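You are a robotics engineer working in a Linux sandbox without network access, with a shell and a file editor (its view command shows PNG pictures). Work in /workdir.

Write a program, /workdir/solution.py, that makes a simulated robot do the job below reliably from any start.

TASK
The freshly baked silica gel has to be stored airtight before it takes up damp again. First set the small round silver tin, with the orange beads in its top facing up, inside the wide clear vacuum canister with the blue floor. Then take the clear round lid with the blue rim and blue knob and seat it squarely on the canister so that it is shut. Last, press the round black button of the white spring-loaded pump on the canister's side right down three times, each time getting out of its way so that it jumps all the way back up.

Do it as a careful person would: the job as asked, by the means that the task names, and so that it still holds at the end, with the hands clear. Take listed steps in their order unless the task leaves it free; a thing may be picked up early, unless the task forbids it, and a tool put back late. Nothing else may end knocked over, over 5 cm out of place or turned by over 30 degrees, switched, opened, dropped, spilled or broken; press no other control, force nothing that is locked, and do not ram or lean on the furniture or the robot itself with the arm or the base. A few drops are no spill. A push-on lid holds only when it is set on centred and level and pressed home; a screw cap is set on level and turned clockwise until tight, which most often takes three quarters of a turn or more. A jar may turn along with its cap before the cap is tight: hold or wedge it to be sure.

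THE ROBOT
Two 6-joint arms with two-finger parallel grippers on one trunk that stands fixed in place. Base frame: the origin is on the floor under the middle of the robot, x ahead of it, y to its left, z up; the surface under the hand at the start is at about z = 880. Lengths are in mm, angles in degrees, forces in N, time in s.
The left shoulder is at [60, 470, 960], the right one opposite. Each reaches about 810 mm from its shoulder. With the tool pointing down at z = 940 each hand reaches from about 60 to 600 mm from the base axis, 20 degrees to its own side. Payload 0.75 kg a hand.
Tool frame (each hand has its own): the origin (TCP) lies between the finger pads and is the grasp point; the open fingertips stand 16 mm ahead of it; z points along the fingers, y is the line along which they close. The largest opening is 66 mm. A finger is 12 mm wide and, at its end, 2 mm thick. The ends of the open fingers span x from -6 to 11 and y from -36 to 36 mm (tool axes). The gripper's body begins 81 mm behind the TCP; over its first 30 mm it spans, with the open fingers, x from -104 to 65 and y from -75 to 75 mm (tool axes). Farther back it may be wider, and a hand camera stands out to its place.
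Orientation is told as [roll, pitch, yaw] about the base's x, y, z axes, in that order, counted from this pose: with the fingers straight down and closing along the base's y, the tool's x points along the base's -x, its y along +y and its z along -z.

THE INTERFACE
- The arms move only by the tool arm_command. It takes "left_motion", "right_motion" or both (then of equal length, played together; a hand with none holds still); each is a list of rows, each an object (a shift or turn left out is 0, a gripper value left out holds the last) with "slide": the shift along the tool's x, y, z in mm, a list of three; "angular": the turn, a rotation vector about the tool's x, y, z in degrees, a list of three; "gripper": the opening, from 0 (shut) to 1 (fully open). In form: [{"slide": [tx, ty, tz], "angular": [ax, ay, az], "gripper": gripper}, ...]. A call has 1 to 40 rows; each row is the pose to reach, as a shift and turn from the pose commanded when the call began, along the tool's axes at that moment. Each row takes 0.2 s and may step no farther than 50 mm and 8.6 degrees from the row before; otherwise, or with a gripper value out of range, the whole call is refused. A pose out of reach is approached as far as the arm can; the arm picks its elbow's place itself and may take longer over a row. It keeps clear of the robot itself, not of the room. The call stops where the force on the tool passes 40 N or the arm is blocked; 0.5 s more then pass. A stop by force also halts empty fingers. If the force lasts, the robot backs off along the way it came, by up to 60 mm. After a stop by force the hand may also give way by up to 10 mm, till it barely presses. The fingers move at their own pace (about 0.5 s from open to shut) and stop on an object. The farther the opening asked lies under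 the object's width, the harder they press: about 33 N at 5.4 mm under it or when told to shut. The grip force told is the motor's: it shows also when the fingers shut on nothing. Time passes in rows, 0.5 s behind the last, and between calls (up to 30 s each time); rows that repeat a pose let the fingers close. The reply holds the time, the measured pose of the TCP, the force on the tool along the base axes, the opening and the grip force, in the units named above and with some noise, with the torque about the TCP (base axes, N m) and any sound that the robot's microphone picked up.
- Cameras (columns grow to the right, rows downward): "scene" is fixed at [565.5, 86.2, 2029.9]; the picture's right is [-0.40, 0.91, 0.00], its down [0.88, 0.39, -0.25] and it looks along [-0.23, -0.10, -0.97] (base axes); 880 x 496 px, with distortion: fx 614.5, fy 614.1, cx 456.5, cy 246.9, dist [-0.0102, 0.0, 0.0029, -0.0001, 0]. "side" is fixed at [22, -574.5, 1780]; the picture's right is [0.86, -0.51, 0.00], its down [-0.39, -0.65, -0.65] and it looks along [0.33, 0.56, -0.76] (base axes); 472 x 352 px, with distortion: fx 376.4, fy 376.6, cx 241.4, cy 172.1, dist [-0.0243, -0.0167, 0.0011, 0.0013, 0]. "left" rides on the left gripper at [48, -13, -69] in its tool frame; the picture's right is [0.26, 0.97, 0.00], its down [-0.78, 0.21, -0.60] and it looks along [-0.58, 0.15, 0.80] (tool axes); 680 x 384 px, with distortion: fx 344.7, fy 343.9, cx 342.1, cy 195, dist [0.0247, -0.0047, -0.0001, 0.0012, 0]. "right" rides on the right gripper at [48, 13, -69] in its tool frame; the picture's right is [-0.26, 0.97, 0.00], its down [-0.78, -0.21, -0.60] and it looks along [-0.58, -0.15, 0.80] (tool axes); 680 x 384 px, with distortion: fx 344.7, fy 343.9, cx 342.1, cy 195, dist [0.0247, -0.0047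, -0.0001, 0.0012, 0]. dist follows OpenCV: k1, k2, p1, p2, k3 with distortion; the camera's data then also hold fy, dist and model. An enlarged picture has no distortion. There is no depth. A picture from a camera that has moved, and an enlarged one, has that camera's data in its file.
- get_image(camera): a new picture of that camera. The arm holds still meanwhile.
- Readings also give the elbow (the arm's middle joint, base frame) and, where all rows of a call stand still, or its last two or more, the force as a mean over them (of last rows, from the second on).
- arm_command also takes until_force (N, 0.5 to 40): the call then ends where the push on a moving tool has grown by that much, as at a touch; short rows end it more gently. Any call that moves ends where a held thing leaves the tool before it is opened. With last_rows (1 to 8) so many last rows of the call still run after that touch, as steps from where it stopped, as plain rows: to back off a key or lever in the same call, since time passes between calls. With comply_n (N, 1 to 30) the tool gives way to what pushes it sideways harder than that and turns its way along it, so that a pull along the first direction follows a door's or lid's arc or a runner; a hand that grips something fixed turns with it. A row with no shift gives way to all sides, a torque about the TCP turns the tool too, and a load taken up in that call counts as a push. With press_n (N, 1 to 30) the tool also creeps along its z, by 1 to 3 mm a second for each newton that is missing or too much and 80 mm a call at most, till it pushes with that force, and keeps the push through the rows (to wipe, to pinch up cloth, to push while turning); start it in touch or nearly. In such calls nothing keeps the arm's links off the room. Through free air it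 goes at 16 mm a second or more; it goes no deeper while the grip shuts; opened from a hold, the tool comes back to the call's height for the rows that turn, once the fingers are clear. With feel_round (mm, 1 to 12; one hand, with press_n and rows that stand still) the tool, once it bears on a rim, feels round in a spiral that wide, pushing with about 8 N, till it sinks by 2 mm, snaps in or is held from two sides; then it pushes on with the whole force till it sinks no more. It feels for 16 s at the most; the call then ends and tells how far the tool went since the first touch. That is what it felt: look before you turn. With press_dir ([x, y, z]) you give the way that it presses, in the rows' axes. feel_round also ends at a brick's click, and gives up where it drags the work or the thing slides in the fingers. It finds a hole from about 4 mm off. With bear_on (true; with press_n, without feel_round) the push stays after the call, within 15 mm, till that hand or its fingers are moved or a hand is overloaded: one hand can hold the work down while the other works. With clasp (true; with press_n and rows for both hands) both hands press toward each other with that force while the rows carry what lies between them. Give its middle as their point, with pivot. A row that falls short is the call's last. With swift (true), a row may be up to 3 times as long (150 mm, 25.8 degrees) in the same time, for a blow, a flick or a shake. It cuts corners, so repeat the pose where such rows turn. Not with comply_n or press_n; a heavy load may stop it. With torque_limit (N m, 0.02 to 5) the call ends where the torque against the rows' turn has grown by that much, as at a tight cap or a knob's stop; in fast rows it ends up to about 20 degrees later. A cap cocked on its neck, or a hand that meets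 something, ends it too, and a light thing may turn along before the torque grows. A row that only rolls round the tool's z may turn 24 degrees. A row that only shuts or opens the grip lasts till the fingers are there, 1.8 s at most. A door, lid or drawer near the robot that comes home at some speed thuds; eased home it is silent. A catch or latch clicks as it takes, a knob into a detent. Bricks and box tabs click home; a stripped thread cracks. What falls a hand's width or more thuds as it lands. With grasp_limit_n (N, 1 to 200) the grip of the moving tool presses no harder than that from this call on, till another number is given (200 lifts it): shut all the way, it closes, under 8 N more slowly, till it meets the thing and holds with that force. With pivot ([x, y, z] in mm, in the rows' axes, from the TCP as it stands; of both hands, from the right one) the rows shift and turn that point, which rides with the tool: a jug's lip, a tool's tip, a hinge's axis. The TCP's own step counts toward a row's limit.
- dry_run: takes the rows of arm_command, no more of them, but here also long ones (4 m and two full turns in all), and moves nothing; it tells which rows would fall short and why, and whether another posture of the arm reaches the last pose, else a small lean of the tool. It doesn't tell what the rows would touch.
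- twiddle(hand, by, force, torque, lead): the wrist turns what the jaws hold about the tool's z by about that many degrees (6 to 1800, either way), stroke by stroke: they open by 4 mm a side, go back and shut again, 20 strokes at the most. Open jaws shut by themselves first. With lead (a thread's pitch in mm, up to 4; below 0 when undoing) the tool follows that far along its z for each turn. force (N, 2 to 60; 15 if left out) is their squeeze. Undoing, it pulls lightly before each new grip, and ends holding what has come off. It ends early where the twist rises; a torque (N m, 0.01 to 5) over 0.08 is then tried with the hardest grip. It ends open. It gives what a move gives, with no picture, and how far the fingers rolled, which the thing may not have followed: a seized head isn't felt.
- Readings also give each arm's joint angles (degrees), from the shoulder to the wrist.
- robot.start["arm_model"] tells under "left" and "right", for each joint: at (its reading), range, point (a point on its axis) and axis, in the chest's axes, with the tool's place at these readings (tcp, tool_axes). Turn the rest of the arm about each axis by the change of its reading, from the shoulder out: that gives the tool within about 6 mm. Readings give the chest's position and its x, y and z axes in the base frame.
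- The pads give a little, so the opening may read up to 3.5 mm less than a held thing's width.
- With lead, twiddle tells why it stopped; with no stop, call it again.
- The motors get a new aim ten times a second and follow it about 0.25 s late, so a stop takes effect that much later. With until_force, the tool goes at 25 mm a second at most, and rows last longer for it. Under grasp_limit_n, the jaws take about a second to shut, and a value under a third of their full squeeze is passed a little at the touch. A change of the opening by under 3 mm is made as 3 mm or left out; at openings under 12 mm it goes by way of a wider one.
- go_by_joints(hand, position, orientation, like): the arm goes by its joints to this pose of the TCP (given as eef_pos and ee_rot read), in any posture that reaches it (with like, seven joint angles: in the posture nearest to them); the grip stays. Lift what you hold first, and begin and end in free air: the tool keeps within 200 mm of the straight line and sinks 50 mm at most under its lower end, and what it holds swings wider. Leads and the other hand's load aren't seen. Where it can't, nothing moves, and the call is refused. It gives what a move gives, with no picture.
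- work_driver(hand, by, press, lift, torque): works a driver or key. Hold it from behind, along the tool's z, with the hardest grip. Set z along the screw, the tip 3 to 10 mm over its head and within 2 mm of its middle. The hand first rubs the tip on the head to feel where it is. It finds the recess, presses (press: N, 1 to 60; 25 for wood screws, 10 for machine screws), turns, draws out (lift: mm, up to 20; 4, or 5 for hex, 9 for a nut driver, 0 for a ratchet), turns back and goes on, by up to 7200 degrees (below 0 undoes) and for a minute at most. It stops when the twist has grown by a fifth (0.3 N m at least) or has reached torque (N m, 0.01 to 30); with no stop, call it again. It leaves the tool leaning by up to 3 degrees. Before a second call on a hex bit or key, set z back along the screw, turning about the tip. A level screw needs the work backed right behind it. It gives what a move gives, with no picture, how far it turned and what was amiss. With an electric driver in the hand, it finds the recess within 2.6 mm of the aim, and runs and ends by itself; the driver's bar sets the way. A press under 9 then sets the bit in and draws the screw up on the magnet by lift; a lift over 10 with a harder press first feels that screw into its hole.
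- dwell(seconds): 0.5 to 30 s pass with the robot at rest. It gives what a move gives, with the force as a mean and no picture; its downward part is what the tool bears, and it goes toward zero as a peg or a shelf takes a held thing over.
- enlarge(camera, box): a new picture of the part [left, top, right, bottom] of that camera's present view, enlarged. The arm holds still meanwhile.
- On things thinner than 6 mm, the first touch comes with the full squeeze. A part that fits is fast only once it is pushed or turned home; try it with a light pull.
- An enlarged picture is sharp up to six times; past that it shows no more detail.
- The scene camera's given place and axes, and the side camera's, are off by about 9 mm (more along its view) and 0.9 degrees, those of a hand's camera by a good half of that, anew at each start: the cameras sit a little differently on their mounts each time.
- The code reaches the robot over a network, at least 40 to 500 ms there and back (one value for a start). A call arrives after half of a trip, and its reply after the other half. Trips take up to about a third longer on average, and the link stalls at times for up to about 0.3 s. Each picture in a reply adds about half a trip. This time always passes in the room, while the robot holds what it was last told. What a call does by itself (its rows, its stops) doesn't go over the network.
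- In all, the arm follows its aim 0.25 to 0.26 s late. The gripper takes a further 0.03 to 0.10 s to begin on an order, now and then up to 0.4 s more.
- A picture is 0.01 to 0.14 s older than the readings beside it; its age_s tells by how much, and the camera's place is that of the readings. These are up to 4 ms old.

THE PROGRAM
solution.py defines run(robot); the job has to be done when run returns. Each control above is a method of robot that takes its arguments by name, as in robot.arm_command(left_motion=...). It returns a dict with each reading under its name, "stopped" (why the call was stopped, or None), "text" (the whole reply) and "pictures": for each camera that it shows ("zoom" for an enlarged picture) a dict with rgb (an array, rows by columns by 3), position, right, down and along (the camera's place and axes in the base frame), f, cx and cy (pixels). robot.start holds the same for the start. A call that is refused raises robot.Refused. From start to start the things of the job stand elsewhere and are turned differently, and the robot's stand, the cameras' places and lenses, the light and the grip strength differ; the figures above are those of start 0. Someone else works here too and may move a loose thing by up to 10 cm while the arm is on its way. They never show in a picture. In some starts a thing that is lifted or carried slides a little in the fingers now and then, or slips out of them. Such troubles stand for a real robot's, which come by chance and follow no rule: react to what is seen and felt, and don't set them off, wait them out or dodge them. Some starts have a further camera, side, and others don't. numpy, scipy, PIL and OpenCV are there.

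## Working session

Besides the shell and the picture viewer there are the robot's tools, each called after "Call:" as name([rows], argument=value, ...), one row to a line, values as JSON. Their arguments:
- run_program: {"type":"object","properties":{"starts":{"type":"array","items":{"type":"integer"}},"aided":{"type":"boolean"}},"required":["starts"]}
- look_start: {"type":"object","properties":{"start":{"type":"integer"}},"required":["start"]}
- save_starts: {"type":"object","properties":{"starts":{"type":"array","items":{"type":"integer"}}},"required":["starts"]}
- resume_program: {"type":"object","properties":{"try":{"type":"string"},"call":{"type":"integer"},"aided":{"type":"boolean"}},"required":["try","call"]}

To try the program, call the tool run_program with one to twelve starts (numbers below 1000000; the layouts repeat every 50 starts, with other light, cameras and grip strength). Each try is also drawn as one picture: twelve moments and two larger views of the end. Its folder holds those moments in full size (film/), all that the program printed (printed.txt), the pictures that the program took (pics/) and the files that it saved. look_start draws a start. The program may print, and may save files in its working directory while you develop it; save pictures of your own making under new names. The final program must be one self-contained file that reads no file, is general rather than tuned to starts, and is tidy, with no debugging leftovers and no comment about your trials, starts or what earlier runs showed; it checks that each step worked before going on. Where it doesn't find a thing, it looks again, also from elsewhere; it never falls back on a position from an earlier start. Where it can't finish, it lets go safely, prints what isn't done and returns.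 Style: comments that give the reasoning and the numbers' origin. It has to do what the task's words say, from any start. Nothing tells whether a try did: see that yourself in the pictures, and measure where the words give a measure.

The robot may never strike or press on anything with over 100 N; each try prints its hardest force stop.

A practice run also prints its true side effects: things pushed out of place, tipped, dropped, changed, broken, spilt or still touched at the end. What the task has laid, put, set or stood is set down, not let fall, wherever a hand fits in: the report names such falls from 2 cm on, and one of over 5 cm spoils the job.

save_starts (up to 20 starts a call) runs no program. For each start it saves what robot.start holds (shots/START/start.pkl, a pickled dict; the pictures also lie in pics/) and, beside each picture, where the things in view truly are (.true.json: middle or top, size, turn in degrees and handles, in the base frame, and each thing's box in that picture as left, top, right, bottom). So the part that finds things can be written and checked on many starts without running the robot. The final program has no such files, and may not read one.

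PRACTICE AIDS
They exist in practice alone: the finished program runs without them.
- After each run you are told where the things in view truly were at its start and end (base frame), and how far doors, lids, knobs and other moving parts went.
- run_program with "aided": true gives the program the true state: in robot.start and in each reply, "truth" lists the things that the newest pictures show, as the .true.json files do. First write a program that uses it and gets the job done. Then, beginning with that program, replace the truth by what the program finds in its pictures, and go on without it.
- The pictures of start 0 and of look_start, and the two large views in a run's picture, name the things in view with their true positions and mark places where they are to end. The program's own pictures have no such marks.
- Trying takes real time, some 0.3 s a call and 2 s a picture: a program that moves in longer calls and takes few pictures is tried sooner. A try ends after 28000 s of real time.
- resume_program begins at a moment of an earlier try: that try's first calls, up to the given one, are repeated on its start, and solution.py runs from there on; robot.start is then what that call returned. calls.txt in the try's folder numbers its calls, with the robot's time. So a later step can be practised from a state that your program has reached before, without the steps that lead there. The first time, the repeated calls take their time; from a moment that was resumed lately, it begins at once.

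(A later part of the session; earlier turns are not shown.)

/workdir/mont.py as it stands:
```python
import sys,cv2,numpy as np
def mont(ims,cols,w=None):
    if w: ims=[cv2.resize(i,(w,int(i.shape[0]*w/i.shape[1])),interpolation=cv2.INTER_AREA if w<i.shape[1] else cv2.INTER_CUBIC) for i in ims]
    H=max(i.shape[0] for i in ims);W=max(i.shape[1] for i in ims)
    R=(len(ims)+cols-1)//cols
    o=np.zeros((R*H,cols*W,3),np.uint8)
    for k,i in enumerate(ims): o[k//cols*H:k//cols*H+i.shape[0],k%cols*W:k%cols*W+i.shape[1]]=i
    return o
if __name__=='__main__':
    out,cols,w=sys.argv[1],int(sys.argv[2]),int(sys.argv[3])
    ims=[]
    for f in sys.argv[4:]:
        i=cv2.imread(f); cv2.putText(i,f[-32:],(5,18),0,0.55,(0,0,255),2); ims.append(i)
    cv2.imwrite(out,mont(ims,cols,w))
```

View /workdir/runs/016_start8/film.png

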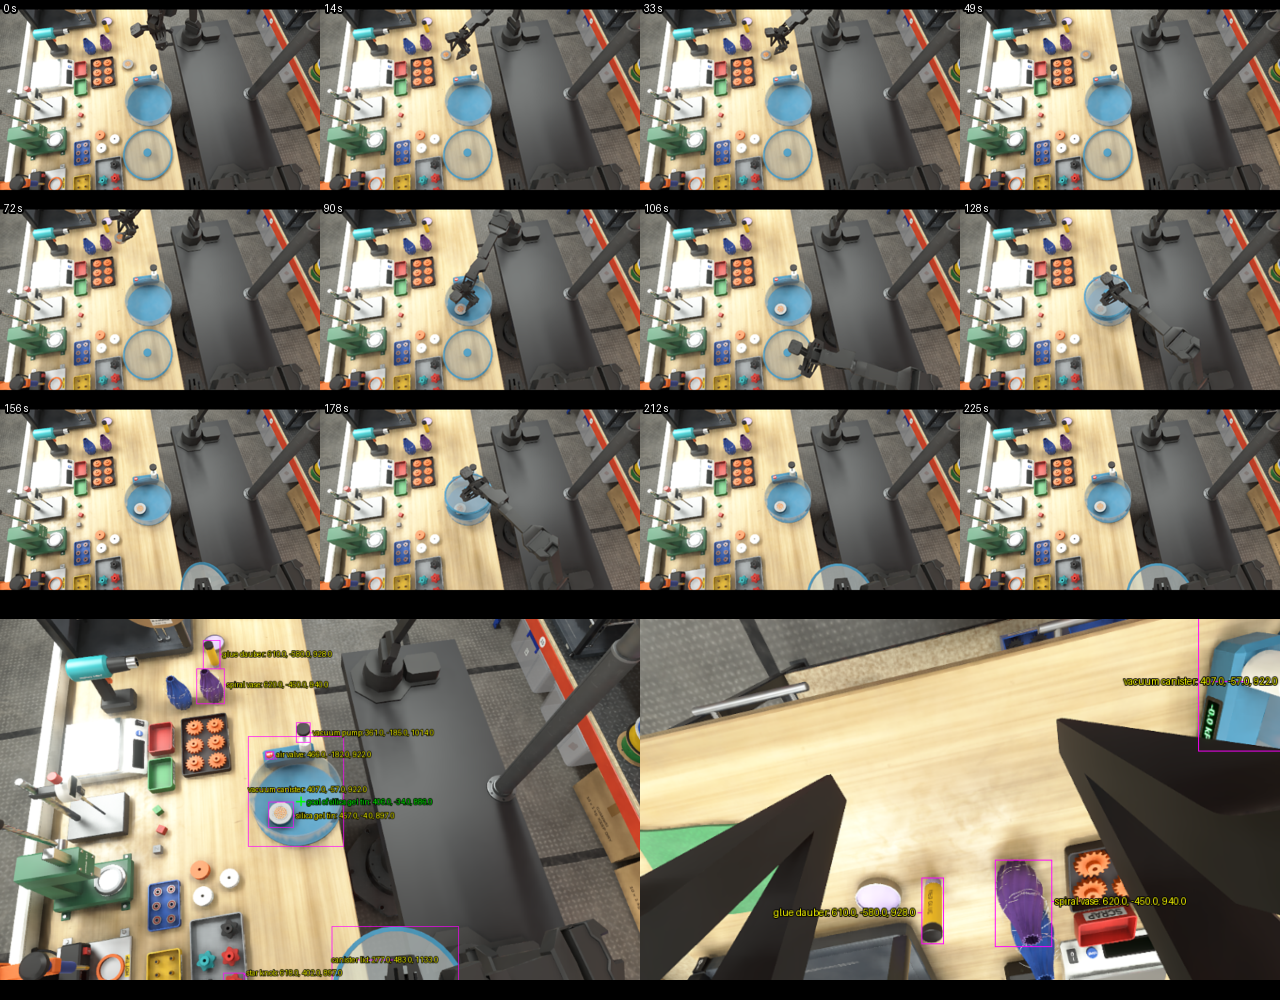

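```bash
cd /workdir && R=runs/016_start8; python3 mont.py v/a.png 2 640 $R/fit_028_can.jpg $R/fit_034_lid.jpg $R/fit_036_lid.jpg $R/fit_037_lid.jpg; sed -n 150,200p $R/log.txt | cut -c1-170
```

```text
bare 0 66
  fit41 lid S [ 407.3    4.5 1029. ] [ -1.1   2.  -25.4] [0.51] true [398.0, -28.0, 1005.0] 5
over seat [-6.8 11.4 47.4] [ -6.2 -10.4   0. ] offset [ -8.2 -29.3 -40.9]
  l [ 404  -35 1000] err [0.1 0.  4.6] [-0.8 -0.1  0.3] sag [-1  0 17] F [-12  17  -2] w 38.8  
bare 0 66
  fit42 lid S [ 413.6   -3.4 1017.1] [ -5.2  -1.6 -25.2] [0.49] true [405.0, -40.0, 988.0] 2
over seat [-0.5  3.5 35.5] [  0.2 -12.9   0. ] offset [ -7.6 -33.3 -46.8]
  l [405 -39 984] err [ 1.3  0.8 15. ] [-1.5 -0.5  0.8] sag [-1  0 13] F [ 3 -2 17] w 38.8  
bare 0 66
  fit43 lid S [ 412.9   -6.5 1015.5] [ -5.9  -4.3 -24.7] [0.4] true [407.0, -43.0, 983.0] 0
over seat [-1.2  0.4 33.9] [ -0.5 -15.4   0. ] offset [ -4.7 -33.8 -50.7]
  l [408 -40 951] err [ 3.1 -5.6 46.8] [-3.9 -3.1 -0.4] sag [-2 -1 -2] F [-5  7 -4] w 38.8 stopped in row 9 (left hand): the force on the tool passed its limit at 40 N (t
TROUBLE something is in the way under the left hand
  l [ 411  -45 1085] err [ -0.4  -0.5 -17.8] [ 2.3  0.2 -1.9] sag [-2 -1 -2] F [-17  24 -16] w 38.8  
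  l [ 280  480 1160] err [-1.7  3.4 12. ] [-3.3 -0.1  0.6] sag [-1 -1 15] F [ -8  -2 -14] w 38.8  
valve [ 472. -166.  880.] 0.674446
  fit44 pump S [416.1 -12.7 892. ] [-0.01 -0.29 -0.3 ] [1.   0.92] true [407.0, -20.0, 886.0]
  fit45 can S [416.9 -10.1 896.3] [ 0.29 -0.29 -0.64] [0.79 1.   0.92] true [407.0, -20.0, 886.0]
  l [ 395  -23 1085] err [ 1.1 -3.9 -3.5] [2.  0.4 0.1] sag [ 0 -4  3] F [-14  23 -14] w 38.8  
  l [ 395  -23 1050] err [-0.9 -1.3 -2.3] [ 0.5 -0.  -0.2] sag [-1  0  7] F [ 15 -25   5] w 38.8  
bare 0 65
  fit46 lid S [ 395.6   26.2 1068.2] [  2.1   2.  -25.7] [0.22] true [394.0, -27.0, 1032.0] 18
TROUBLE the lid isn't seen over the canister
  l [ 394  -24 1085] err [0.3 0.5 1.6] [-0.6 -0.3  0. ] sag [0 1 9] F [-10  15 -10] w 38.8  
  l [ 280  480 1160] err [0.1 2.7 3.7] [-2.   0.  -0.1] sag [0 0 8] F [-10  -3 -14] w 38.8  
valve [ 472. -166.  880.] 0.6761059
  fit47 pump S [416.  -12.7 892. ] [-0.01 -0.29 -0.28] [1.   0.92] true [407.0, -20.0, 886.0]
  fit48 can S [416.9 -10.1 896.3] [ 0.27 -0.26 -0.66] [0.74 1.   0.92] true [407.0, -20.0, 886.0]
  l [ 395  -23 1085] err [-0.1 -2.1 -3.4] [2.1 0.3 0.4] sag [ 0 -2  4] F [-14  23 -14] w 38.8  
  l [ 395  -23 1050] err [-0.3  0.5 -1.4] [ 0.2  0.1 -0.3] sag [0 0 7] F [ 14 -24   5] w 38.8  
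bare 0 65
  fit49 lid S [ 407.3   11.1 1055.2] [  0.5   2.7 -25.9] [0.42] true [398.0, -30.0, 1024.0] 8
over seat [-9.3 21.6 73.9] [ -8.2 -12.8   0. ] offset [-10.7 -34.7 -41. ]
  l [ 398  -36 1019] err [-0.8  0.4  3.3] [-0.3 -0.2 -0.1] sag [ 0 -1  9] F [1 0 5] w 38.8  
bare 0 65
  fit50 lid S [ 409.7    2.6 1034.6] [ -1.8   1.8 -25.6] [0.42] true [400.0, -43.0, 998.0] 7
over seat [-6.9 13.1 53.3] [ -6.  -11.7   0. ] offset [-10.5 -39.5 -46.1]
  l [404 -49 994] err [ 0.8 -0.5 12.5] [-1.5 -0.5  0.9] sag [ 1 -1  5] F [-12  22   2] w 39.1  
bare 0 65
  fit51 lid S [ 411.6  -10.5 1020.1] [ -1.3   0.7 -24.6] [0.27] true [408.0, -58.0, 983.0] 0
TROUBLE the lid isn't seen over the canister
  l [ 405  -50 1085] err [ -0.5  -1.2 -21.5] [ 2.6  0.6 -1.3] sag [ 0 -1 -7] F [-17  27 -18] w 38.8  
  l [ 280  480 1160] err [-0.6  5.9 14.3] [-3.3 -0.9  0.5] sag [ 1  1 14] F [ -2  -2 -12] w 38.8  
valve [ 475. -175.  880.] 0.71442586
  fit52 pump S [417.  -21.8 892.1] [ 0.02 -0.32  0.99] [1.   0.92] true [408.0, -29.0, 886.0]
  fit53 can S [417.8 -19.4 896. ] [ 0.35 -0.3   0.67] [0.78 1.   0.92] true [408.0, -29.0, 886.0]
  l [ 390  -38 1085] err [ 3.2 -4.6 -6.7] [2.6 0.5 0.1] sag [ 1 -5  0] F [-15  27 -14] w 38.8  
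  l [ 390  -38 1054] err [-2.9 -0.8 -3.2] [ 0.   0.2 -0.3] sag [-2 -1  7] F [ 15 -26   5] w 38.8  
bare 0 70
  fit54 lid S [ 399.5   -5.9 1058.6] [ -2.   -0.1 -26.3] [0.28] true [391.0, -47.0, 1026.0] 5
TROUBLE the lid isn't seen over the canister
```

View /workdir/v/a.png

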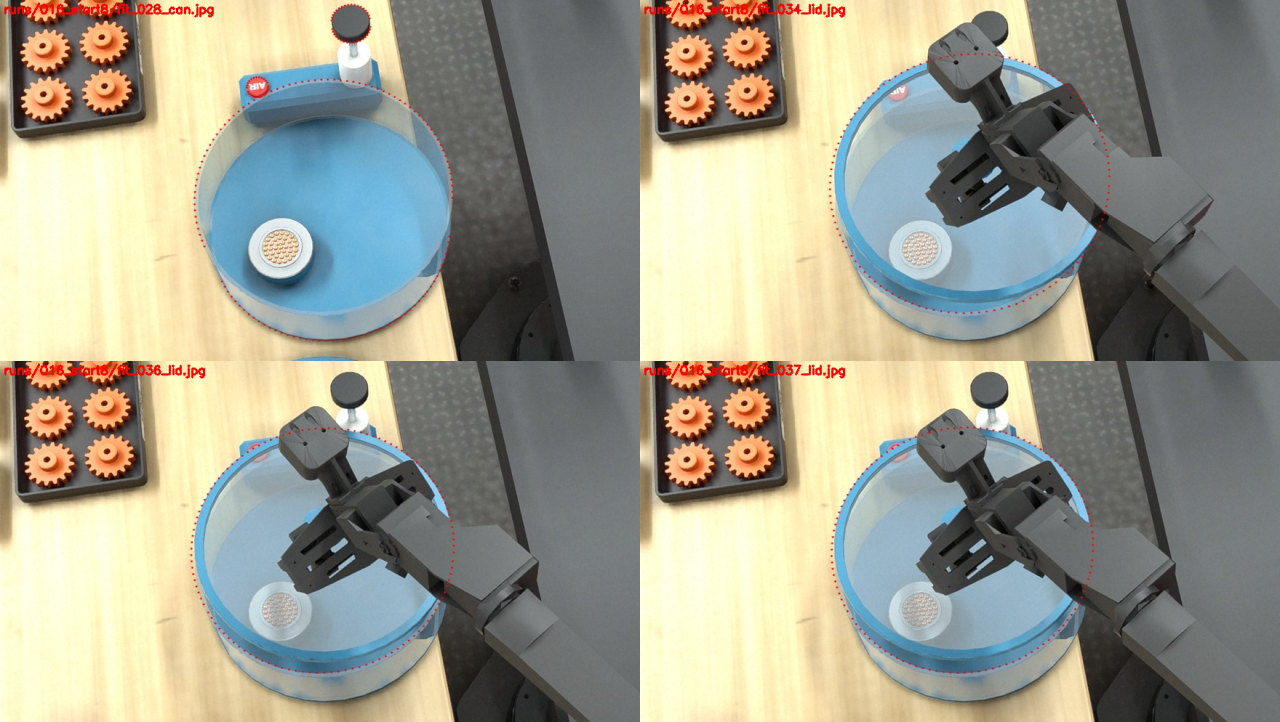

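```bash
cd /workdir && R=runs/016_start19; head -42 $R/log.txt | cut -c1-170; ls $R | head -30
```

```text
===== store_tin
  r [ 280 -480 1160] err [-0.1 -5.3 -1.6] [ 1.   0.5 -0.1] sag [0 0 0] F [11  1 10] w 66.0  
valve [ 550. -124.  880.] 0.94749707
  fit1 pump S [497.8  19.8 867.7] [ 0.09  0.07 -0.26] [0.97 1.  ] true [490.0, 10.0, 886.0]
  fit2 can S [498.   17.8 864.1] [ 0.28 -0.14 -0.24] [0.81 0.97 1.  ] true [490.0, 10.0, 886.0]
tin [ 404. -212.  880.] 0.794243
tin [ 404. -212.  880.] 0.794243
  r [ 384 -109 1125] err [-1.5  6.  -1.5] [-1.4 -0.2 -0.1] sag [0 5 2] F [-16 -20 -16] w 66.0  
right mount [-2.   1.4  6.2 -0.1 -0.4  0.2] 0.85
  fit3 can H [481.9   3.9 876. ] [ 0.3  2.6 -1.2] [0.62 0.94 0.5 ] true [490.0, 10.0, 886.0]
bare 0 70
offset [-16.1 -13.9  11.9]
swing 0.0 20.0
  r [ 314 -281 1085] err [-0.3 -1.5  1.6] [0.7 0.3 0.4] sag [ 2 -1  3] F [9 7 6] w 66.0  
  r [ 314 -281 1008] err [-0.5  0.2 -0.4] [-0.  -0.3 -0.3] sag [2 1 2] F [ 0 -2  8] w 66.0  
  fit4 tin H [ 395.5 -229.2  876.5] [1.4 2.2 0. ] [1.] true [398.0, -225.0, 891.0] 0
  r [ 349 -268  955] err [2.5 1.5 1.6] [-0.1  0.1  0.3] sag [2 1 2] F [-10  -5   0] w 66.0  
  fit5 tin H [ 395.5 -229.2  876.5] [1.4 2.2 0. ] [0.] true [357.0, -152.0, 891.0] 0
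TROUBLE the tin isn't where it was
  r [ 351 -267 1085] err [ 0.1 -3.3  0.6] [ 0.2  0.  -0.3] sag [ 0 -1  0] F [ 2  3 -9] w 66.0  
  r [ 280 -480 1160] err [ 2.2  0.4 -2.8] [ 0.9 -0.3  0.1] sag [0 2 0] F [ -9   2 -11] w 66.0  
valve [ 553. -124.  880.] 0.95490587
  fit6 pump S [497.8  19.8 867.7] [ 0.1   0.07 -0.29] [1. 1.] true [490.0, 10.0, 886.0]
  fit7 can S [497.9  17.9 864.1] [ 0.32 -0.15 -0.25] [0.81 1.   1.  ] true [490.0, 10.0, 886.0]
tin [ 364. -140.  880.] 1.0
tin [ 364. -140.  880.] 1.0
  r [ 384 -109 1125] err [-1.8  3.9  1.2] [-1.6  0.3 -0.1] sag [-2  2  2] F [-16 -19 -16] w 66.0  
  fit8 can H [482.    4.2 875.7] [ 0.3  2.5 -1. ] [0.62 0.92 0.46] true [490.0, 10.0, 886.0]
bare 0 70
offset [-15.9 -13.7  11.7]
swing 0.0 20.0
  r [ 286 -222 1085] err [-1.6 -4.4 -0.7] [ 0.2 -0.1 -0. ] sag [-1 -2  1] F [ 8 10  6] w 66.0  
  r [ 286 -222 1008] err [-0.7  2.3 -0.7] [ 0.1 -0.   0.4] sag [1 2 2] F [-2  0  8] w 66.0  
  fit9 tin H [ 354.3 -158.4  877.6] [ 1.4  2.3 -0. ] [0.9] true [357.0, -152.0, 891.0] 0
  r [ 316 -206  956] err [0.1 1.  0.4] [ 0.  -0.4  0.1] sag [2 0 3] F [-1  0  8] w 66.0  
  fit10 tin H [ 357.2 -158.1  880.1] [ 1.5  2.3 -0. ] [0.85] true [357.0, -152.0, 891.0] 0
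  r [ 321 -202  933] err [-1.8 -1.7  0.8] [ 0.   0.2 -0.4] sag [ 2 -1  2] F [0 1 8] w 66.0  
  fit11 tin H [ 358.7 -158.7  880.3] [ 1.6  2.  -0. ] [0.6] true [357.0, -152.0, 891.0] 0
  r [ 323 -200  908] err [-0.1 -0.6  1.1] [-0.1  0.2  0.1] sag [3 1 1] F [0 0 8] w 66.0  
  fit12 tin H [ 360.3 -158.9  880. ] [ 1.4  2.  -0. ] [0.39] true [357.0, -152.0, 891.0] 0
TROUBLE the tin isn't where it was
  r [ 323 -201 1085] err [ 3.1  0.  -0.5] [-0.   0.   0.3] sag [3 1 0] F [ 1  2 -9] w 66.0  
calls.txt
end.jpg
film
film.png
fit_001_pump.jpg
fit_001_pump.pkl
fit_002_can.jpg
fit_002_can.pkl
fit_003_can.jpg
fit_003_can.pkl
fit_004_tin.jpg
fit_004_tin.pkl
fit_005_tin.jpg
fit_005_tin.pkl
fit_006_pump.jpg
fit_006_pump.pkl
fit_007_can.jpg
fit_007_can.pkl
fit_008_can.jpg
fit_008_can.pkl
fit_009_tin.jpg
fit_009_tin.pkl
fit_010_tin.jpg
fit_010_tin.pkl
fit_011_tin.jpg
fit_011_tin.pkl
fit_012_tin.jpg
fit_012_tin.pkl
fit_013_pump.jpg
fit_013_pump.pkl
```

```bash
cd /workdir && R=runs/016_start30; sed -n '/seat_lid/,$p' $R/log.txt | cut -c1-170 | grep -v "^bare\|^valve\|fit.* pump S"
```

```text
===== seat_lid
  fit14 can S [588.9  13.1 870.4] [ 0.06 -0.38 -0.81] [0.8 1.  1. ] true [590.0, 10.0, 886.0]
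lid [552. 300. 880.] 1.0
  fit15 lid S [553.  303.5 872.6] [-0.1  -0.81 -0.  ] [0.93 0.97] true [550.0, 300.0, 898.0] 0
off seat [-22.5 278.9   0. ] 2.19
lid tilt 49
  l [ 458  335 1085] err [ 1.3  0.4 -3.1] [ 0.5  0.9 -0.1] sag [0 0 0] F [-13   5  -7] w 66.0  
  l [ 458  335 1032] err [-2.5 -3.2 -6. ] [0.1 0.6 0. ] sag [-1  0  3] F [12 -4  5] w 66.0  
left mount [ 1.7 -4.3  5.8  0.  -0.3 -0. ] 0.95
  fit16 lid H [546.  300.3 876.8] [ 0.49  0.69 -0.  ] [0.62 0.89] true [550.0, 300.0, 898.0] 0
  l [502 315 966] err [-0.   1.7  2. ] [-0.1 -0.6 -0.3] sag [1 3 9] F [ 1 -2  7] w 66.0  
  fit17 lid H [548.3 304.3 877.3] [ 1.4  0.4 -0. ] [0.42 0.89] true [550.0, 300.0, 898.0] 0
  l [523 312 937] err [-0.1  0.2  0.2] [-0.1 -0.   0.2] sag [1 1 7] F [-12   6   3] w 66.0  
  fit18 lid H [549.6 304.7 877.1] [ 1.5 -0.1 -0. ] [0.32 0.78] true [550.0, 300.0, 898.0] 0
  l [547 305 911] err [ 0.4  1.4 -0.3] [-0.   0.2 -0.2] sag [1 1 7] F [-12   5   4] w 66.0  
  fit19 lid H [550.5 305.1 877.3] [ 1.5 -0.3 -0. ] [0.19 0.39] true [550.0, 300.0, 898.0] 0
  l [547 305 911] err [1.4 1.6 0.2] [-0.   0.1  0.1] sag [ 1 -1  7] F [-9  5  3] w 39.0  
  l [ 549  306 1085] err [  0.5   2.4 -87. ] [ 0.4 -0.1  0.4] sag [ 1 -1  7] F [-4  2 -4] w 0.0 stopped in row 5 (left hand): the held thing left the tool; the commanded 
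TROUBLE what the left hand held has slipped out
  l [ 549  306 1085] err [  0.5   3.1 -87.2] [ 0.4 -0.   0.7] sag [ 1 -1  7] F [-2  0  0] w 65.9  
  l [ 549  309 1085] err [2.3 0.5 4.7] [-0.4 -0.8  0.8] sag [ 1 -1  7] F [ 1  0 -9] w 65.9  
  l [ 280  480 1160] err [-4.2 -0.2 -2.2] [-0.8 -0.8 -0.5] sag [-1 -1  3] F [ 3 -2 -8] w 65.9  
  fit21 can S [588.9  13.2 870.4] [ 0.08 -0.36 -0.82] [0.79 1.   1.  ] true [590.0, 10.0, 886.0]
lid [552. 308. 880.] 1.0
  fit22 lid S [553.3 309.3 872.4] [-0.1  -0.83  0.  ] [0.93 0.97] true [550.0, 306.0, 898.0] 0
off seat [-22.1 284.3   0. ] 1.98
lid tilt 49
  l [ 458  340 1085] err [2.2 0.3 4.4] [0.8 0.5 0.3] sag [ 3 -1  5] F [-13   5  -7] w 65.9  
  l [ 458  340 1032] err [ 1.2 -1.7 -2.3] [-0.1  0.  -0.4] sag [ 1 -1  0] F [ 2 -2  6] w 65.9  
  fit23 lid H [546.1 306.6 877.1] [ 0.58  0.7  -0.  ] [0.59 0.89] true [550.0, 306.0, 898.0] 0
  l [502 320 967] err [ 0.6 -0.1  2.4] [ 0.   0.4 -0. ] sag [0 1 3] F [ 0 -1  8] w 65.9  
  fit24 lid H [548.8 309.9 877.1] [ 1.4  0.3 -0. ] [0.44 0.89] true [550.0, 306.0, 898.0] 0
  l [523 317 936] err [-1.  -0.1  0.3] [ 0. -0. -0.] sag [-1  1  0] F [-12   4   2] w 65.9  
  fit25 lid H [549.6 310.5 877.3] [ 1.5  0.  -0. ] [0.34 0.81] true [550.0, 306.0, 898.0] 0
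  l [548 310 911] err [ 1.3  0.1 -1.9] [-0.   0.1 -0.2] sag [0 1 0] F [-11   4   4] w 65.9  
  fit26 lid H [548.  310.8 877.9] [ 1.5 -0.2 -0. ] [0.21 0.22] true [550.0, 306.0, 898.0] 0
  l [548 310 911] err [ 2.7  0.4 -1.9] [-0.2 -0.   0.1] sag [-1  1  2] F [-9  4  4] w 38.9  
  l [ 550  311 1085] err [-0.6  1.7 -5.9] [0.2 0.4 0.9] sag [-1  1  2] F [  2   0 -12] w 38.9  
  l [ 567   31 1077] err [-0.3 -2.  -4.3] [ 0.9  0.1 -0.4] sag [-1 -1  8] F [-23  20 -12] w 38.9  
  fit27 lid S [ 564.6   27.4 1037.5] [  0.7  -1.4 -23.1] [0.72] true [566.0, 24.0, 1062.0] 1
over seat [-23.8  14.3  82.1] [-37.8   4.    0. ] offset [-0.7  2.   4.1]
  l [ 582   21 1036] err [ 1.5 -0.4 -1.9] [ 0.2 -0.1 -0.2] sag [ 0  1 12] F [-5  2  0] w 38.9  
  fit28 lid S [582.4  19.3 998. ] [ -0.7  -1.8 -22.8] [0.71] true [584.0, 17.0, 1023.0] 1
over seat [-6.   6.2 42.6] [-12.2   0.7   0. ] offset [-0.7  2.   4.6]
  l [ 590   15 1017] err [0.1 0.9 0.7] [-0.3  0.1  0.2] sag [-2  1 14] F [-23  18  -7] w 38.9  
  fit29 lid S [588.3  13.6 980.4] [ -1.7  -1.3 -22.4] [0.71] true [590.0, 11.0, 1006.0] 2
over seat [-0.   0.5 24.9] [-3.5 -2.8  0. ] offset [-0.7  2.3  5.3]
  l [ 590   15 1007] err [-1.2  0.1 -1. ] [0.2 0.1 0. ] sag [-2  0 13] F [ 5 -3  5] w 38.9  
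  fit30 lid S [587.4  13.4 969.3] [ -1.   -1.  -22.7] [0.7] true [589.0, 11.0, 995.0] 1
over seat [-0.9  0.4 13.8] [-2.8 -1.4  0. ] offset [-1.   2.1  5.5]
  l [590  15 978] err [ 1.5 -1.3 16.8] [-1.  -2.2 -0.5] sag [-1  0 14] F [ 12 -11  15] w 38.7  
  fit31 lid S [589.2  12.  958.8] [  0.1  -1.3 -23.2] [0.68] true [591.0, 9.0, 985.0] 0
over seat [ 0.8 -1.   3.4] [ 0.3 -1.5  0. ] offset [1.  1.3 4.9]
  l [591  14 995] err [ 0.7 -0.5 -0.2] [-0.4 -0.4 -0.1] sag [-1  0 14] F [ 15 -12  11] w 38.7  
  l [591  14 995] err [ 0.6 -0.4 -0.3] [-0.4 -0.4 -0.1] sag [-1  0 14] F [ 5 -4  2] w 65.7  
  l [ 565   36 1035] err [ 1.8 -1.3  4.4] [-0.2 -0.5  0.1] sag [-1  0 14] F [ 11 -10  -3] w 65.7  
  l [ 567   35 1085] err [-0.2  0.2 -3.8] [ 0.   0.1 -0.1] sag [-3  2 10] F [-16  13  -8] w 65.7  
  l [ 280  480 1160] err [-4.1  4.4 13.6] [-1.6 -1.3  0.1] sag [-2  1 14] F [ 4 -2 -7] w 65.7  
  fit33 can S [590.   12.8 874.2] [-0.33  0.07 -0.87] [0.41 1.   1.  ] true [591.0, 9.0, 886.0]
lid [592.  12. 965.] 0.8285963
  fit34 lid S [589.3  12.2 959. ] [-0.08 -0.83 -0.  ] [0.82 0.67] true [591.0, 9.0, 985.0] 0
off seat [-0.8 -1.1  0. ] 84.71
===== pump
  fit36 can S [590.   12.8 874.3] [-0.33  0.08 -0.87] [0.41 1.   1.  ] true [591.0, 9.0, 886.0]
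  r [ 464 -187 1117] err [  2.    2.5 -11.5] [-1.   1.4 -0.1] sag [0 2 5] F [-18 -14 -13] w 66.0  
  fit37 button H [ 542.8 -144.1 1023.1] [-1.1  0.2 -0. ] [1.] true [541.0, -141.0, 1014.0] -0.0
  r [ 520 -160 1080] err [ 0.  -0.7 -2.4] [-0.2  0.4  0.1] sag [-2 -1 17] F [-4 -1  2] w 66.0  
  fit38 button H [ 542.1 -142.6 1023.6] [-1.3  0.2 -0. ] [1.] true [541.0, -141.0, 1014.0] -0.0
  r [ 540 -144 1060] err [ 0.3 -1.5 -1.6] [-0.1  0.1  0. ] sag [-2  0 19] F [-18 -13  -7] w 66.0  
  fit39 button H [ 541.6 -142.3 1024.3] [-1.6  0.2  0. ] [1.] true [541.0, -141.0, 1014.0] -0.0
  r [ 540 -144 1060] err [ 1.6 -0.4 -0.7] [ 0.2 -0.2  0. ] sag [-3  1 21] F [-15 -10  -8] w 0.0  
  r [ 540 -144 1053] err [ 0.6  1.1 -3.5] [ 0. -0.  0.] sag [-3  1 21] F [23 13  7] w 0.0  
  fit40 button H [ 541.6 -141.6 1024.1] [-1.8  0.4 -0. ] [0.75] true [541.0, -141.0, 1014.0] -0.0
  r [ 540 -143 1021] err [-0.4 -0.4 21.3] [ 1.3 -1.9 -0.1] sag [-3  0 24] F [16 11 13] w 0.0  
  r [ 540 -142 1001] err [-0.6 -0.5 25.1] [ 1.6 -2.7  0.1] sag [-3  0 24] F [ 8  5 17] w 0.0  
  r [ 540 -142  981] err [-0.6 -0.5 34. ] [ 1.9 -3.3 -0.3] sag [-3  0 24] F [-2 -4 20] w 0.0  
  r [ 540 -142  961] err [-0.2 -0.3 41.5] [ 2.5 -3.5 -0.3] sag [-3  0 24] F [-4 -3 26] w 0.0  
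  r [ 540 -143  951] err [ 0.2 -0.  47. ] [ 2.8 -4.1 -0.1] sag [-3  0 24] F [-19 -12  22] w 0.0  
  r [ 540 -143  945] err [ 0.5  0.3 53. ] [ 3.2 -5.   0.1] sag [-3  0 24] F [-20 -16  20] w 0.0  
  r [ 539 -143  939] err [ 1.   0.4 58.9] [ 3.9 -5.4 -0.1] sag [-3  0 24] F [-14 -10  27] w 0.0  
  r [ 540 -143 1063] err [-2.6 -0.   3.3] [ 0.1 -0.3 -0.1] sag [-3  0 24] F [-20 -14 -10] w 0.0  
stroke 42.66
  fit41 button H [ 541.8 -142.1 1024.5] [-1.9  0.3  0. ] [0.97] true [541.0, -141.0, 1014.0] -0.0
  r [ 540 -143 1053] err [ 1.3  0.  -1.2] [-0.1  0.1  0. ] sag [-1  0 21] F [-2  0  4] w 0.0  
  fit42 button H [ 541.8 -141.6 1024.4] [-2.   0.5 -0. ] [0.81] true [541.0, -141.0, 1014.0] -0.0
  r [ 540 -143 1021] err [ 0.5 -0.6 20.9] [ 1.2 -1.9 -0.1] sag [-2  0 22] F [17 11 14] w 0.0  
  r [ 539 -142 1001] err [ 0.8 -1.3 24.3] [ 1.7 -2.7  0.1] sag [-2  0 22] F [10  6 20] w 0.0  
  r [ 539 -142  981] err [ 1.4 -1.8 32.3] [ 2.  -3.1 -0. ] sag [-2  0 22] F [-2 -4 20] w 0.0  
  r [ 539 -141  961] err [ 2.1 -2.5 40.6] [ 2.5 -3.9 -0.2] sag [-2  0 22] F [ 1 -2 26] w 0.0  
  r [ 538 -140  952] err [ 2.9 -2.9 47.6] [ 2.9 -4.3 -0.2] sag [-2  0 22] F [ -9 -10  22] w 0.0  
  r [ 537 -140  945] err [ 3.6 -3.3 52.5] [ 3.1 -5.3 -0.2] sag [-2  0 22] F [-19 -17  22] w 0.0  
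  r [ 536 -140  939] err [ 4.6 -3.7 58.4] [ 3.4 -5.6 -0.2] sag [-2  0 22] F [-12 -11  30] w 0.0  
  r [ 535 -139  933] err [ 6.2 -4.4 82.7] [ 4.9 -7.8 -0.3] sag [-2  0 22] F [-5 -4 11] w 1.0 stopped in row 7 (right hand): the force on the tool passed its limit at 40 N
  r [ 540 -143 1063] err [-0.1  2.1  0.4] [-0.4  0.4  0.1] sag [-2  0 22] F [-21 -15 -10] w 0.0  
stroke 43.12
  fit43 button H [ 542.2 -142.1 1024.4] [-2.1  0.5 -0. ] [0.97] true [542.0, -141.0, 1014.0] -0.0
  r [ 540 -143 1053] err [ 0.  -0.1 -2.2] [0.2 0.2 0. ] sag [-2 -2 22] F [23 16  8] w 0.0  
  fit44 button H [ 542.1 -141.4 1024.2] [-2.1  0.6 -0. ] [0.75] true [542.0, -141.0, 1014.0] -0.0
  r [ 540 -143 1021] err [-0.8 -1.3 21.6] [ 1.1 -1.9 -0.1] sag [-2 -2 24] F [18 12 13] w 0.0  
  r [ 541 -141 1001] err [-0.8 -2.4 25.7] [ 1.3 -2.6 -0.1] sag [-2 -2 24] F [-5 -6 14] w 0.0  
  r [ 541 -140  981] err [-1.  -3.1 31.2] [ 1.7 -3.2 -0.1] sag [-2 -2 24] F [-5 -6 21] w 0.0  
  r [ 541 -140  962] err [-0.3 -3.4 38.5] [ 2.  -3.5 -0.3] sag [-2 -2 24] F [-18 -16  17] w 0.0  
  r [ 541 -139  954] err [ 0.7 -3.4 44.9] [ 2.4 -4.2 -0.4] sag [-2 -2 24] F [-13 -12  22] w 0.0  
  r [ 540 -139  948] err [ 1.9 -3.1 50.1] [ 2.8 -4.9 -0.3] sag [-2 -2 24] F [-6 -8 26] w 0.0  
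  r [ 538 -140  942] err [ 3.  -3.  56.1] [ 3.3 -5.8 -0.2] sag [-2 -2 24] F [-16 -13  24] w 0.0  
  r [ 537 -140  936] err [ 4.2 -3.  62.1] [ 4.1 -6.4 -0.1] sag [-2 -2 24] F [-17 -14  24] w 0.0  
  r [ 540 -143 1063] err [-0.7 -0.8  0.8] [-0.1 -0.4 -0.1] sag [-2 -2 24] F [-20 -14 -10] w 0.0  
stroke 42.82
  fit45 button H [ 543.2 -141.  1024.3] [-2.   0.4 -0. ] [1.] true [543.0, -140.0, 1014.0] -0.0
  r [ 540 -143 1063] err [-0.7 -0.9  0.5] [-0.1 -0.5 -0.1] sag [-1 -1 23] F [4 2 4] w 65.8  
  r [ 540 -144 1085] err [0.6 1.3 2.3] [ 0.1 -0.   0. ] sag [-1 -1 23] F [-22 -16 -14] w 65.8  
  r [ 280 -480 1160] err [-0.1 -1.4 14.2] [ 0.8 -0.4  0.1] sag [-2 -2 21] F [11  1  9] w 65.8  
END [649.0, 30.0, 897.0] 0 [592.0, 10.0, 886.0] [592.0, 10.0, 985.0] 0
```

```bash
cd /workdir && R=runs/016_start5; sed -n '/seat_lid/,/===== pump/p' $R/log.txt | cut -c1-170 | grep -v "^bare\|^valve\|fit.* pump S"; R=runs/016_start19; python3 mont.py v/a.png 2 640 $R/fit_009_tin.jpg $R/fit_010_tin.jpg $R/fit_011_tin.jpg $R/fit_012_tin.jpg
```

```text
===== seat_lid
  fit14 can S [497.    3.9 875.8] [-0.12 -0.61  0.68] [0.8 1.  1. ] true [490.0, 10.0, 886.0]
lid [452. 292. 880.] 0.8
  fit15 lid S [453.6 293.6 877.5] [-0.2 -1.   0. ] [0.77 1.  ] true [450.0, 300.0, 898.0] 0
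off seat [-33.4 290.2   0. ] 1.65
lid tilt 33
  l [ 362  335 1085] err [ 0.8 -0.2 -3.2] [ 0.4  0.5 -0. ] sag [0 0 0] F [2 0 8] w 66.0  
  l [ 362  335 1032] err [-0.1 -0.2 -0.7] [ 0.1 -0.  -0.1] sag [-1  0  3] F [ 0 -2  7] w 66.0  
left mount [ 2.9  1.2 -6.1  0.2  0.2 -0.4] 0.96
  fit16 lid H [443.3 300.6 876.8] [-2.   2.3  0. ] [0.6  0.86] true [450.0, 300.0, 898.0] 0
  l [404 323 967] err [-0.9  1.1 -0.8] [ 0.   0.1 -0. ] sag [-1  0  4] F [ 1 -2  8] w 66.0  
  fit17 lid H [447.4 301.8 877.7] [-2.4  2.4  0. ] [0.47 0.92] true [450.0, 300.0, 898.0] 0
  l [426 315 938] err [ 0.   0.3 -0.9] [-0.   0.2  0.2] sag [ 0 -1  5] F [-11   4   1] w 66.0  
  fit18 lid H [448.3 302.7 878.6] [-2.3  2.5  0. ] [0.36 0.89] true [450.0, 300.0, 898.0] 0
  l [448 305 913] err [-1.3 -0.6 -0.4] [-0.1  0.2 -0.4] sag [ 0 -1  6] F [-12   4   2] w 66.0  
  fit19 lid H [449.5 302.8 878.6] [-2.2  2.2  0. ] [0.26 0.5 ] true [450.0, 300.0, 898.0] 0
  l [448 305 913] err [ 0.  -0.8 -0.8] [ 0.   0.1 -0.3] sag [2 0 6] F [-11   4  -1] w 39.0  
  l [ 448  304 1085] err [ 2.8 -0.8 -0.2] [0.4 0.3 0.1] sag [2 0 6] F [  0   1 -11] w 39.0  
  l [ 473   32 1081] err [  1.2  -0.3 -11.9] [ 1.1 -0.2  0.4] sag [-1  0  6] F [-18  20 -13] w 39.0  
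  fit20 lid S [ 486.5   23.6 1040.8] [  0.4  -0.1 -21.8] [0.33] true [476.0, 23.0, 1054.0] 4
TROUBLE the lid isn't seen over the canister
  l [ 474   32 1085] err [-0.6 -1.2  0.1] [-0.1  0.1 -0.1] sag [-2  1 18] F [-19  22 -14] w 39.0  
  l [ 280  480 1160] err [-0.8  3.  16.3] [-1.9 -0.9 -0.1] sag [-2  2 18] F [  2  -2 -12] w 38.8  
  fit22 can S [497.    3.9 875.9] [-0.12 -0.65  0.69] [0.81 1.   1.  ] true [490.0, 10.0, 886.0]
  l [ 473   32 1081] err [ -1.4  -0.7 -14.7] [2.  1.  0.3] sag [-1 -1  2] F [-17  20 -12] w 38.7  
  fit23 lid S [ 486.3   24.4 1038.9] [  2.3   0.7 -21.8] [0.33] true [474.0, 23.0, 1045.0] 4
TROUBLE the lid isn't seen over the canister
  l [ 471   32 1085] err [ 1.  -2.6 -0.9] [-0.2 -0.2 -0. ] sag [ 0 -1 16] F [-19  22 -16] w 38.7  
  l [ 280  480 1160] err [-1.4  1.6 14.8] [-1.7 -1.  -0. ] sag [-1  2 17] F [  2   0 -12] w 38.7  
  fit25 can S [497.    3.9 875.8] [-0.11 -0.62  0.68] [0.81 1.   1.  ] true [490.0, 10.0, 886.0]
  l [ 473   32 1081] err [  1.6  -0.4 -15.9] [2.1 1.2 0.1] sag [1 0 2] F [-17  19 -12] w 38.7  
  fit26 lid S [ 486.9   22.4 1032.8] [  2.6   1.1 -22. ] [0.34] true [476.0, 22.0, 1044.0] 4
TROUBLE the lid isn't seen over the canister
  l [ 474   32 1085] err [ 0.3 -1.6  0.4] [-0.5 -0.1 -0.3] sag [-1  1 18] F [-20  21 -14] w 38.7  
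  l [ 280  480 1160] err [-0.3  0.7 17.2] [-1.7 -0.7 -0.1] sag [-1  2 18] F [  1  -2 -12] w 38.7  
  fit28 can S [497.    3.9 875.7] [-0.09 -0.63  0.66] [0.8 1.  1. ] true [490.0, 10.0, 886.0]
  l [ 473   32 1080] err [  0.5   0.2 -11.4] [1.7 0.5 0.1] sag [-1  2  1] F [-6  6 -6] w 0.0 stopped in row 21 (left hand): the held thing left the tool; the commanded po
TROUBLE what the left hand held has slipped out
  l [ 473   32 1080] err [  0.4   0.1 -11.1] [1.6 0.4 0.1] sag [-1  2  1] F [-7  6 -6] w 66.0  
  l [ 473   32 1085] err [-1.1  1.1 -3.9] [ 0.3 -0.2  0. ] sag [-1  2  1] F [-18  20 -13] w 66.0  
  l [ 280  480 1160] err [-3.   4.6  4.4] [-1.5 -0.8  0.1] sag [0 1 5] F [  1  -1 -10] w 66.0  
  fit30 can S [497.    4.  876.1] [-0.12 -0.63  0.67] [0.55 1.   1.  ] true [490.0, 10.0, 886.0]
lid [488.  16. 965.] 0.9367115
  fit31 lid S [487.   17.  962.2] [-0.4 -1.2  0. ] [0.88 0.61] true [481.0, 23.0, 983.0] 0
off seat [-9.2 12.4  0. ] 86.12
lid tilt 33
  l [ 418   90 1116] err [ 4.8 -5.3 -3.6] [1.6 0.7 0.1] sag [ 3 -4  0] F [-16  19 -15] w 66.0  
  fit32 lid H [474.4  29.3 963. ] [-1.2  2.7 -0. ] [0.49 0.81] true [481.0, 23.0, 983.0] 0
  l [ 447   65 1053] err [-3.1  1.2  1.1] [ 0.  -0.   0.1] sag [-2  1  4] F [ 16 -17   6] w 66.0  
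  fit33 lid H [478.6  28.9 963.3] [-1.5  3.   0. ] [0.47 0.83] true [481.0, 23.0, 983.0] 0
  l [ 463   50 1023] err [ 1.   1.5 -1.8] [ 0.2  0.1 -0.1] sag [1 0 3] F [-14  14  -4] w 66.0  
  fit34 lid H [479.5  29.  964.4] [-1.6  2.9  0. ] [0.33 0.83] true [481.0, 23.0, 983.0] 0
  l [480  31 999] err [-0.  -1.9 -0.4] [ 0.2  0.2 -0.1] sag [ 0 -1  5] F [-14  16  -4] w 66.0  
  fit35 lid H [480.6  28.8 964.4] [-1.5  2.9  0. ] [0.19 0.56] true [481.0, 23.0, 983.0] 0
  l [480  31 999] err [ 1.1 -3.1  0.5] [-0.1 -0.1 -0.1] sag [1 1 5] F [-14  14  -1] w 38.7  
  l [ 481   28 1085] err [-0.1 -1.3 -3.3] [-0.3  0.  -0.2] sag [1 1 5] F [-20  22 -16] w 38.7  
  l [ 471   33 1083] err [2.2 1.1 0.1] [0.5 0.5 0.1] sag [1 2 8] F [ 22 -22   9] w 38.7  
  fit36 lid S [ 479.1   21.7 1048.5] [ 2.6 -4.   0.1] [0.72] true [474.0, 27.0, 1068.0] 3
over seat [-17.   17.5  87.4] [-25.8 -10.    0. ] offset [-4.7 14.  -0.1]
  l [ 483   24 1041] err [-1.   0.5  0.8] [ 0.  -0.1  0.1] sag [-2  1  8] F [ 3 -4  6] w 38.7  
  fit37 lid S [ 488.3   12.2 1007.6] [ 2.2 -4.3  0.1] [0.71] true [482.0, 18.0, 1027.0] 3
over seat [-7.8  8.  46.5] [-11.8  -6.5   0. ] offset [-4.7 13.8 -0.8]
  l [ 490   16 1020] err [ 0.8  0.3 -0.6] [-0.3 -0.4  0.1] sag [0 0 7] F [-12  14  -6] w 38.7  
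  fit38 lid S [497.3   4.3 985.8] [ 2.3 -3.9  0.1] [0.67] true [491.0, 10.0, 1005.0] 3
over seat [ 1.3  0.1 24.8] [-0.6 -7.7  0. ] offset [-5.  13.8 -1.2]
  l [ 490   16 1010] err [-1.  -0.2 -1.6] [0.2 0.2 0.1] sag [-1  0  8] F [ 4 -4  5] w 38.7  
  fit39 lid S [494.6   3.8 973.6] [ 2.5 -3.7  0.1] [0.68] true [488.0, 9.0, 993.0] 3
over seat [-1.4 -0.4 12.5] [-2.4 -4.2  0. ] offset [-4.7 14.1 -0.3]
  l [490  17 982] err [ 1.2  0.1 16.3] [-1.6 -0.6  0.8] sag [ 0  0 10] F [ 8 -9 18] w 38.6  heard: snap
  fit40 lid S [495.9   3.5 962.4] [ 0.03 -0.95  0.76] [0.66] true [490.0, 10.0, 984.0] 0
over seat [-0.2 -0.7  1.3] [-0.3 -1.1  0. ] offset [-2.9 13.9  0.6]
  l [492  17 998] err [ 0.3 -0.1  0. ] [-0.2 -0.1 -0.1] sag [ 0  0 10] F [ 4 -6  8] w 38.6  
  l [492  17 998] err [-0.1 -0.1 -0.7] [-0.3 -0.  -0. ] sag [ 0  0 10] F [ 5 -5  5] w 65.6  
  l [ 467   42 1037] err [0.5 1.1 7. ] [-0.7 -0.4 -0. ] sag [ 0  0 10] F [ 16 -17   3] w 65.6  
  l [ 468   43 1085] err [ 0.4  0.8 -1.5] [ 0.2 -0.2 -0.1] sag [-1 -1  3] F [-16  17 -11] w 65.6  
  l [ 280  480 1160] err [-3.2  1.2  3. ] [-1.5 -0.5  0.1] sag [-1 -2  4] F [  1  -2 -10] w 65.6  
  fit42 can S [497.1   3.7 876.8] [-0.38 -0.58  0.74] [0.42 1.   1.  ] true [490.0, 9.0, 886.0]
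lid [496.   4. 965.] 0.85793954
  fit43 lid S [496.2   3.2 962. ] [-0.14 -0.83 -0.  ] [0.83 0.64] true [490.0, 9.0, 984.0] 0
off seat [-0.1 -1.1  0. ] 85.22
===== pump
```

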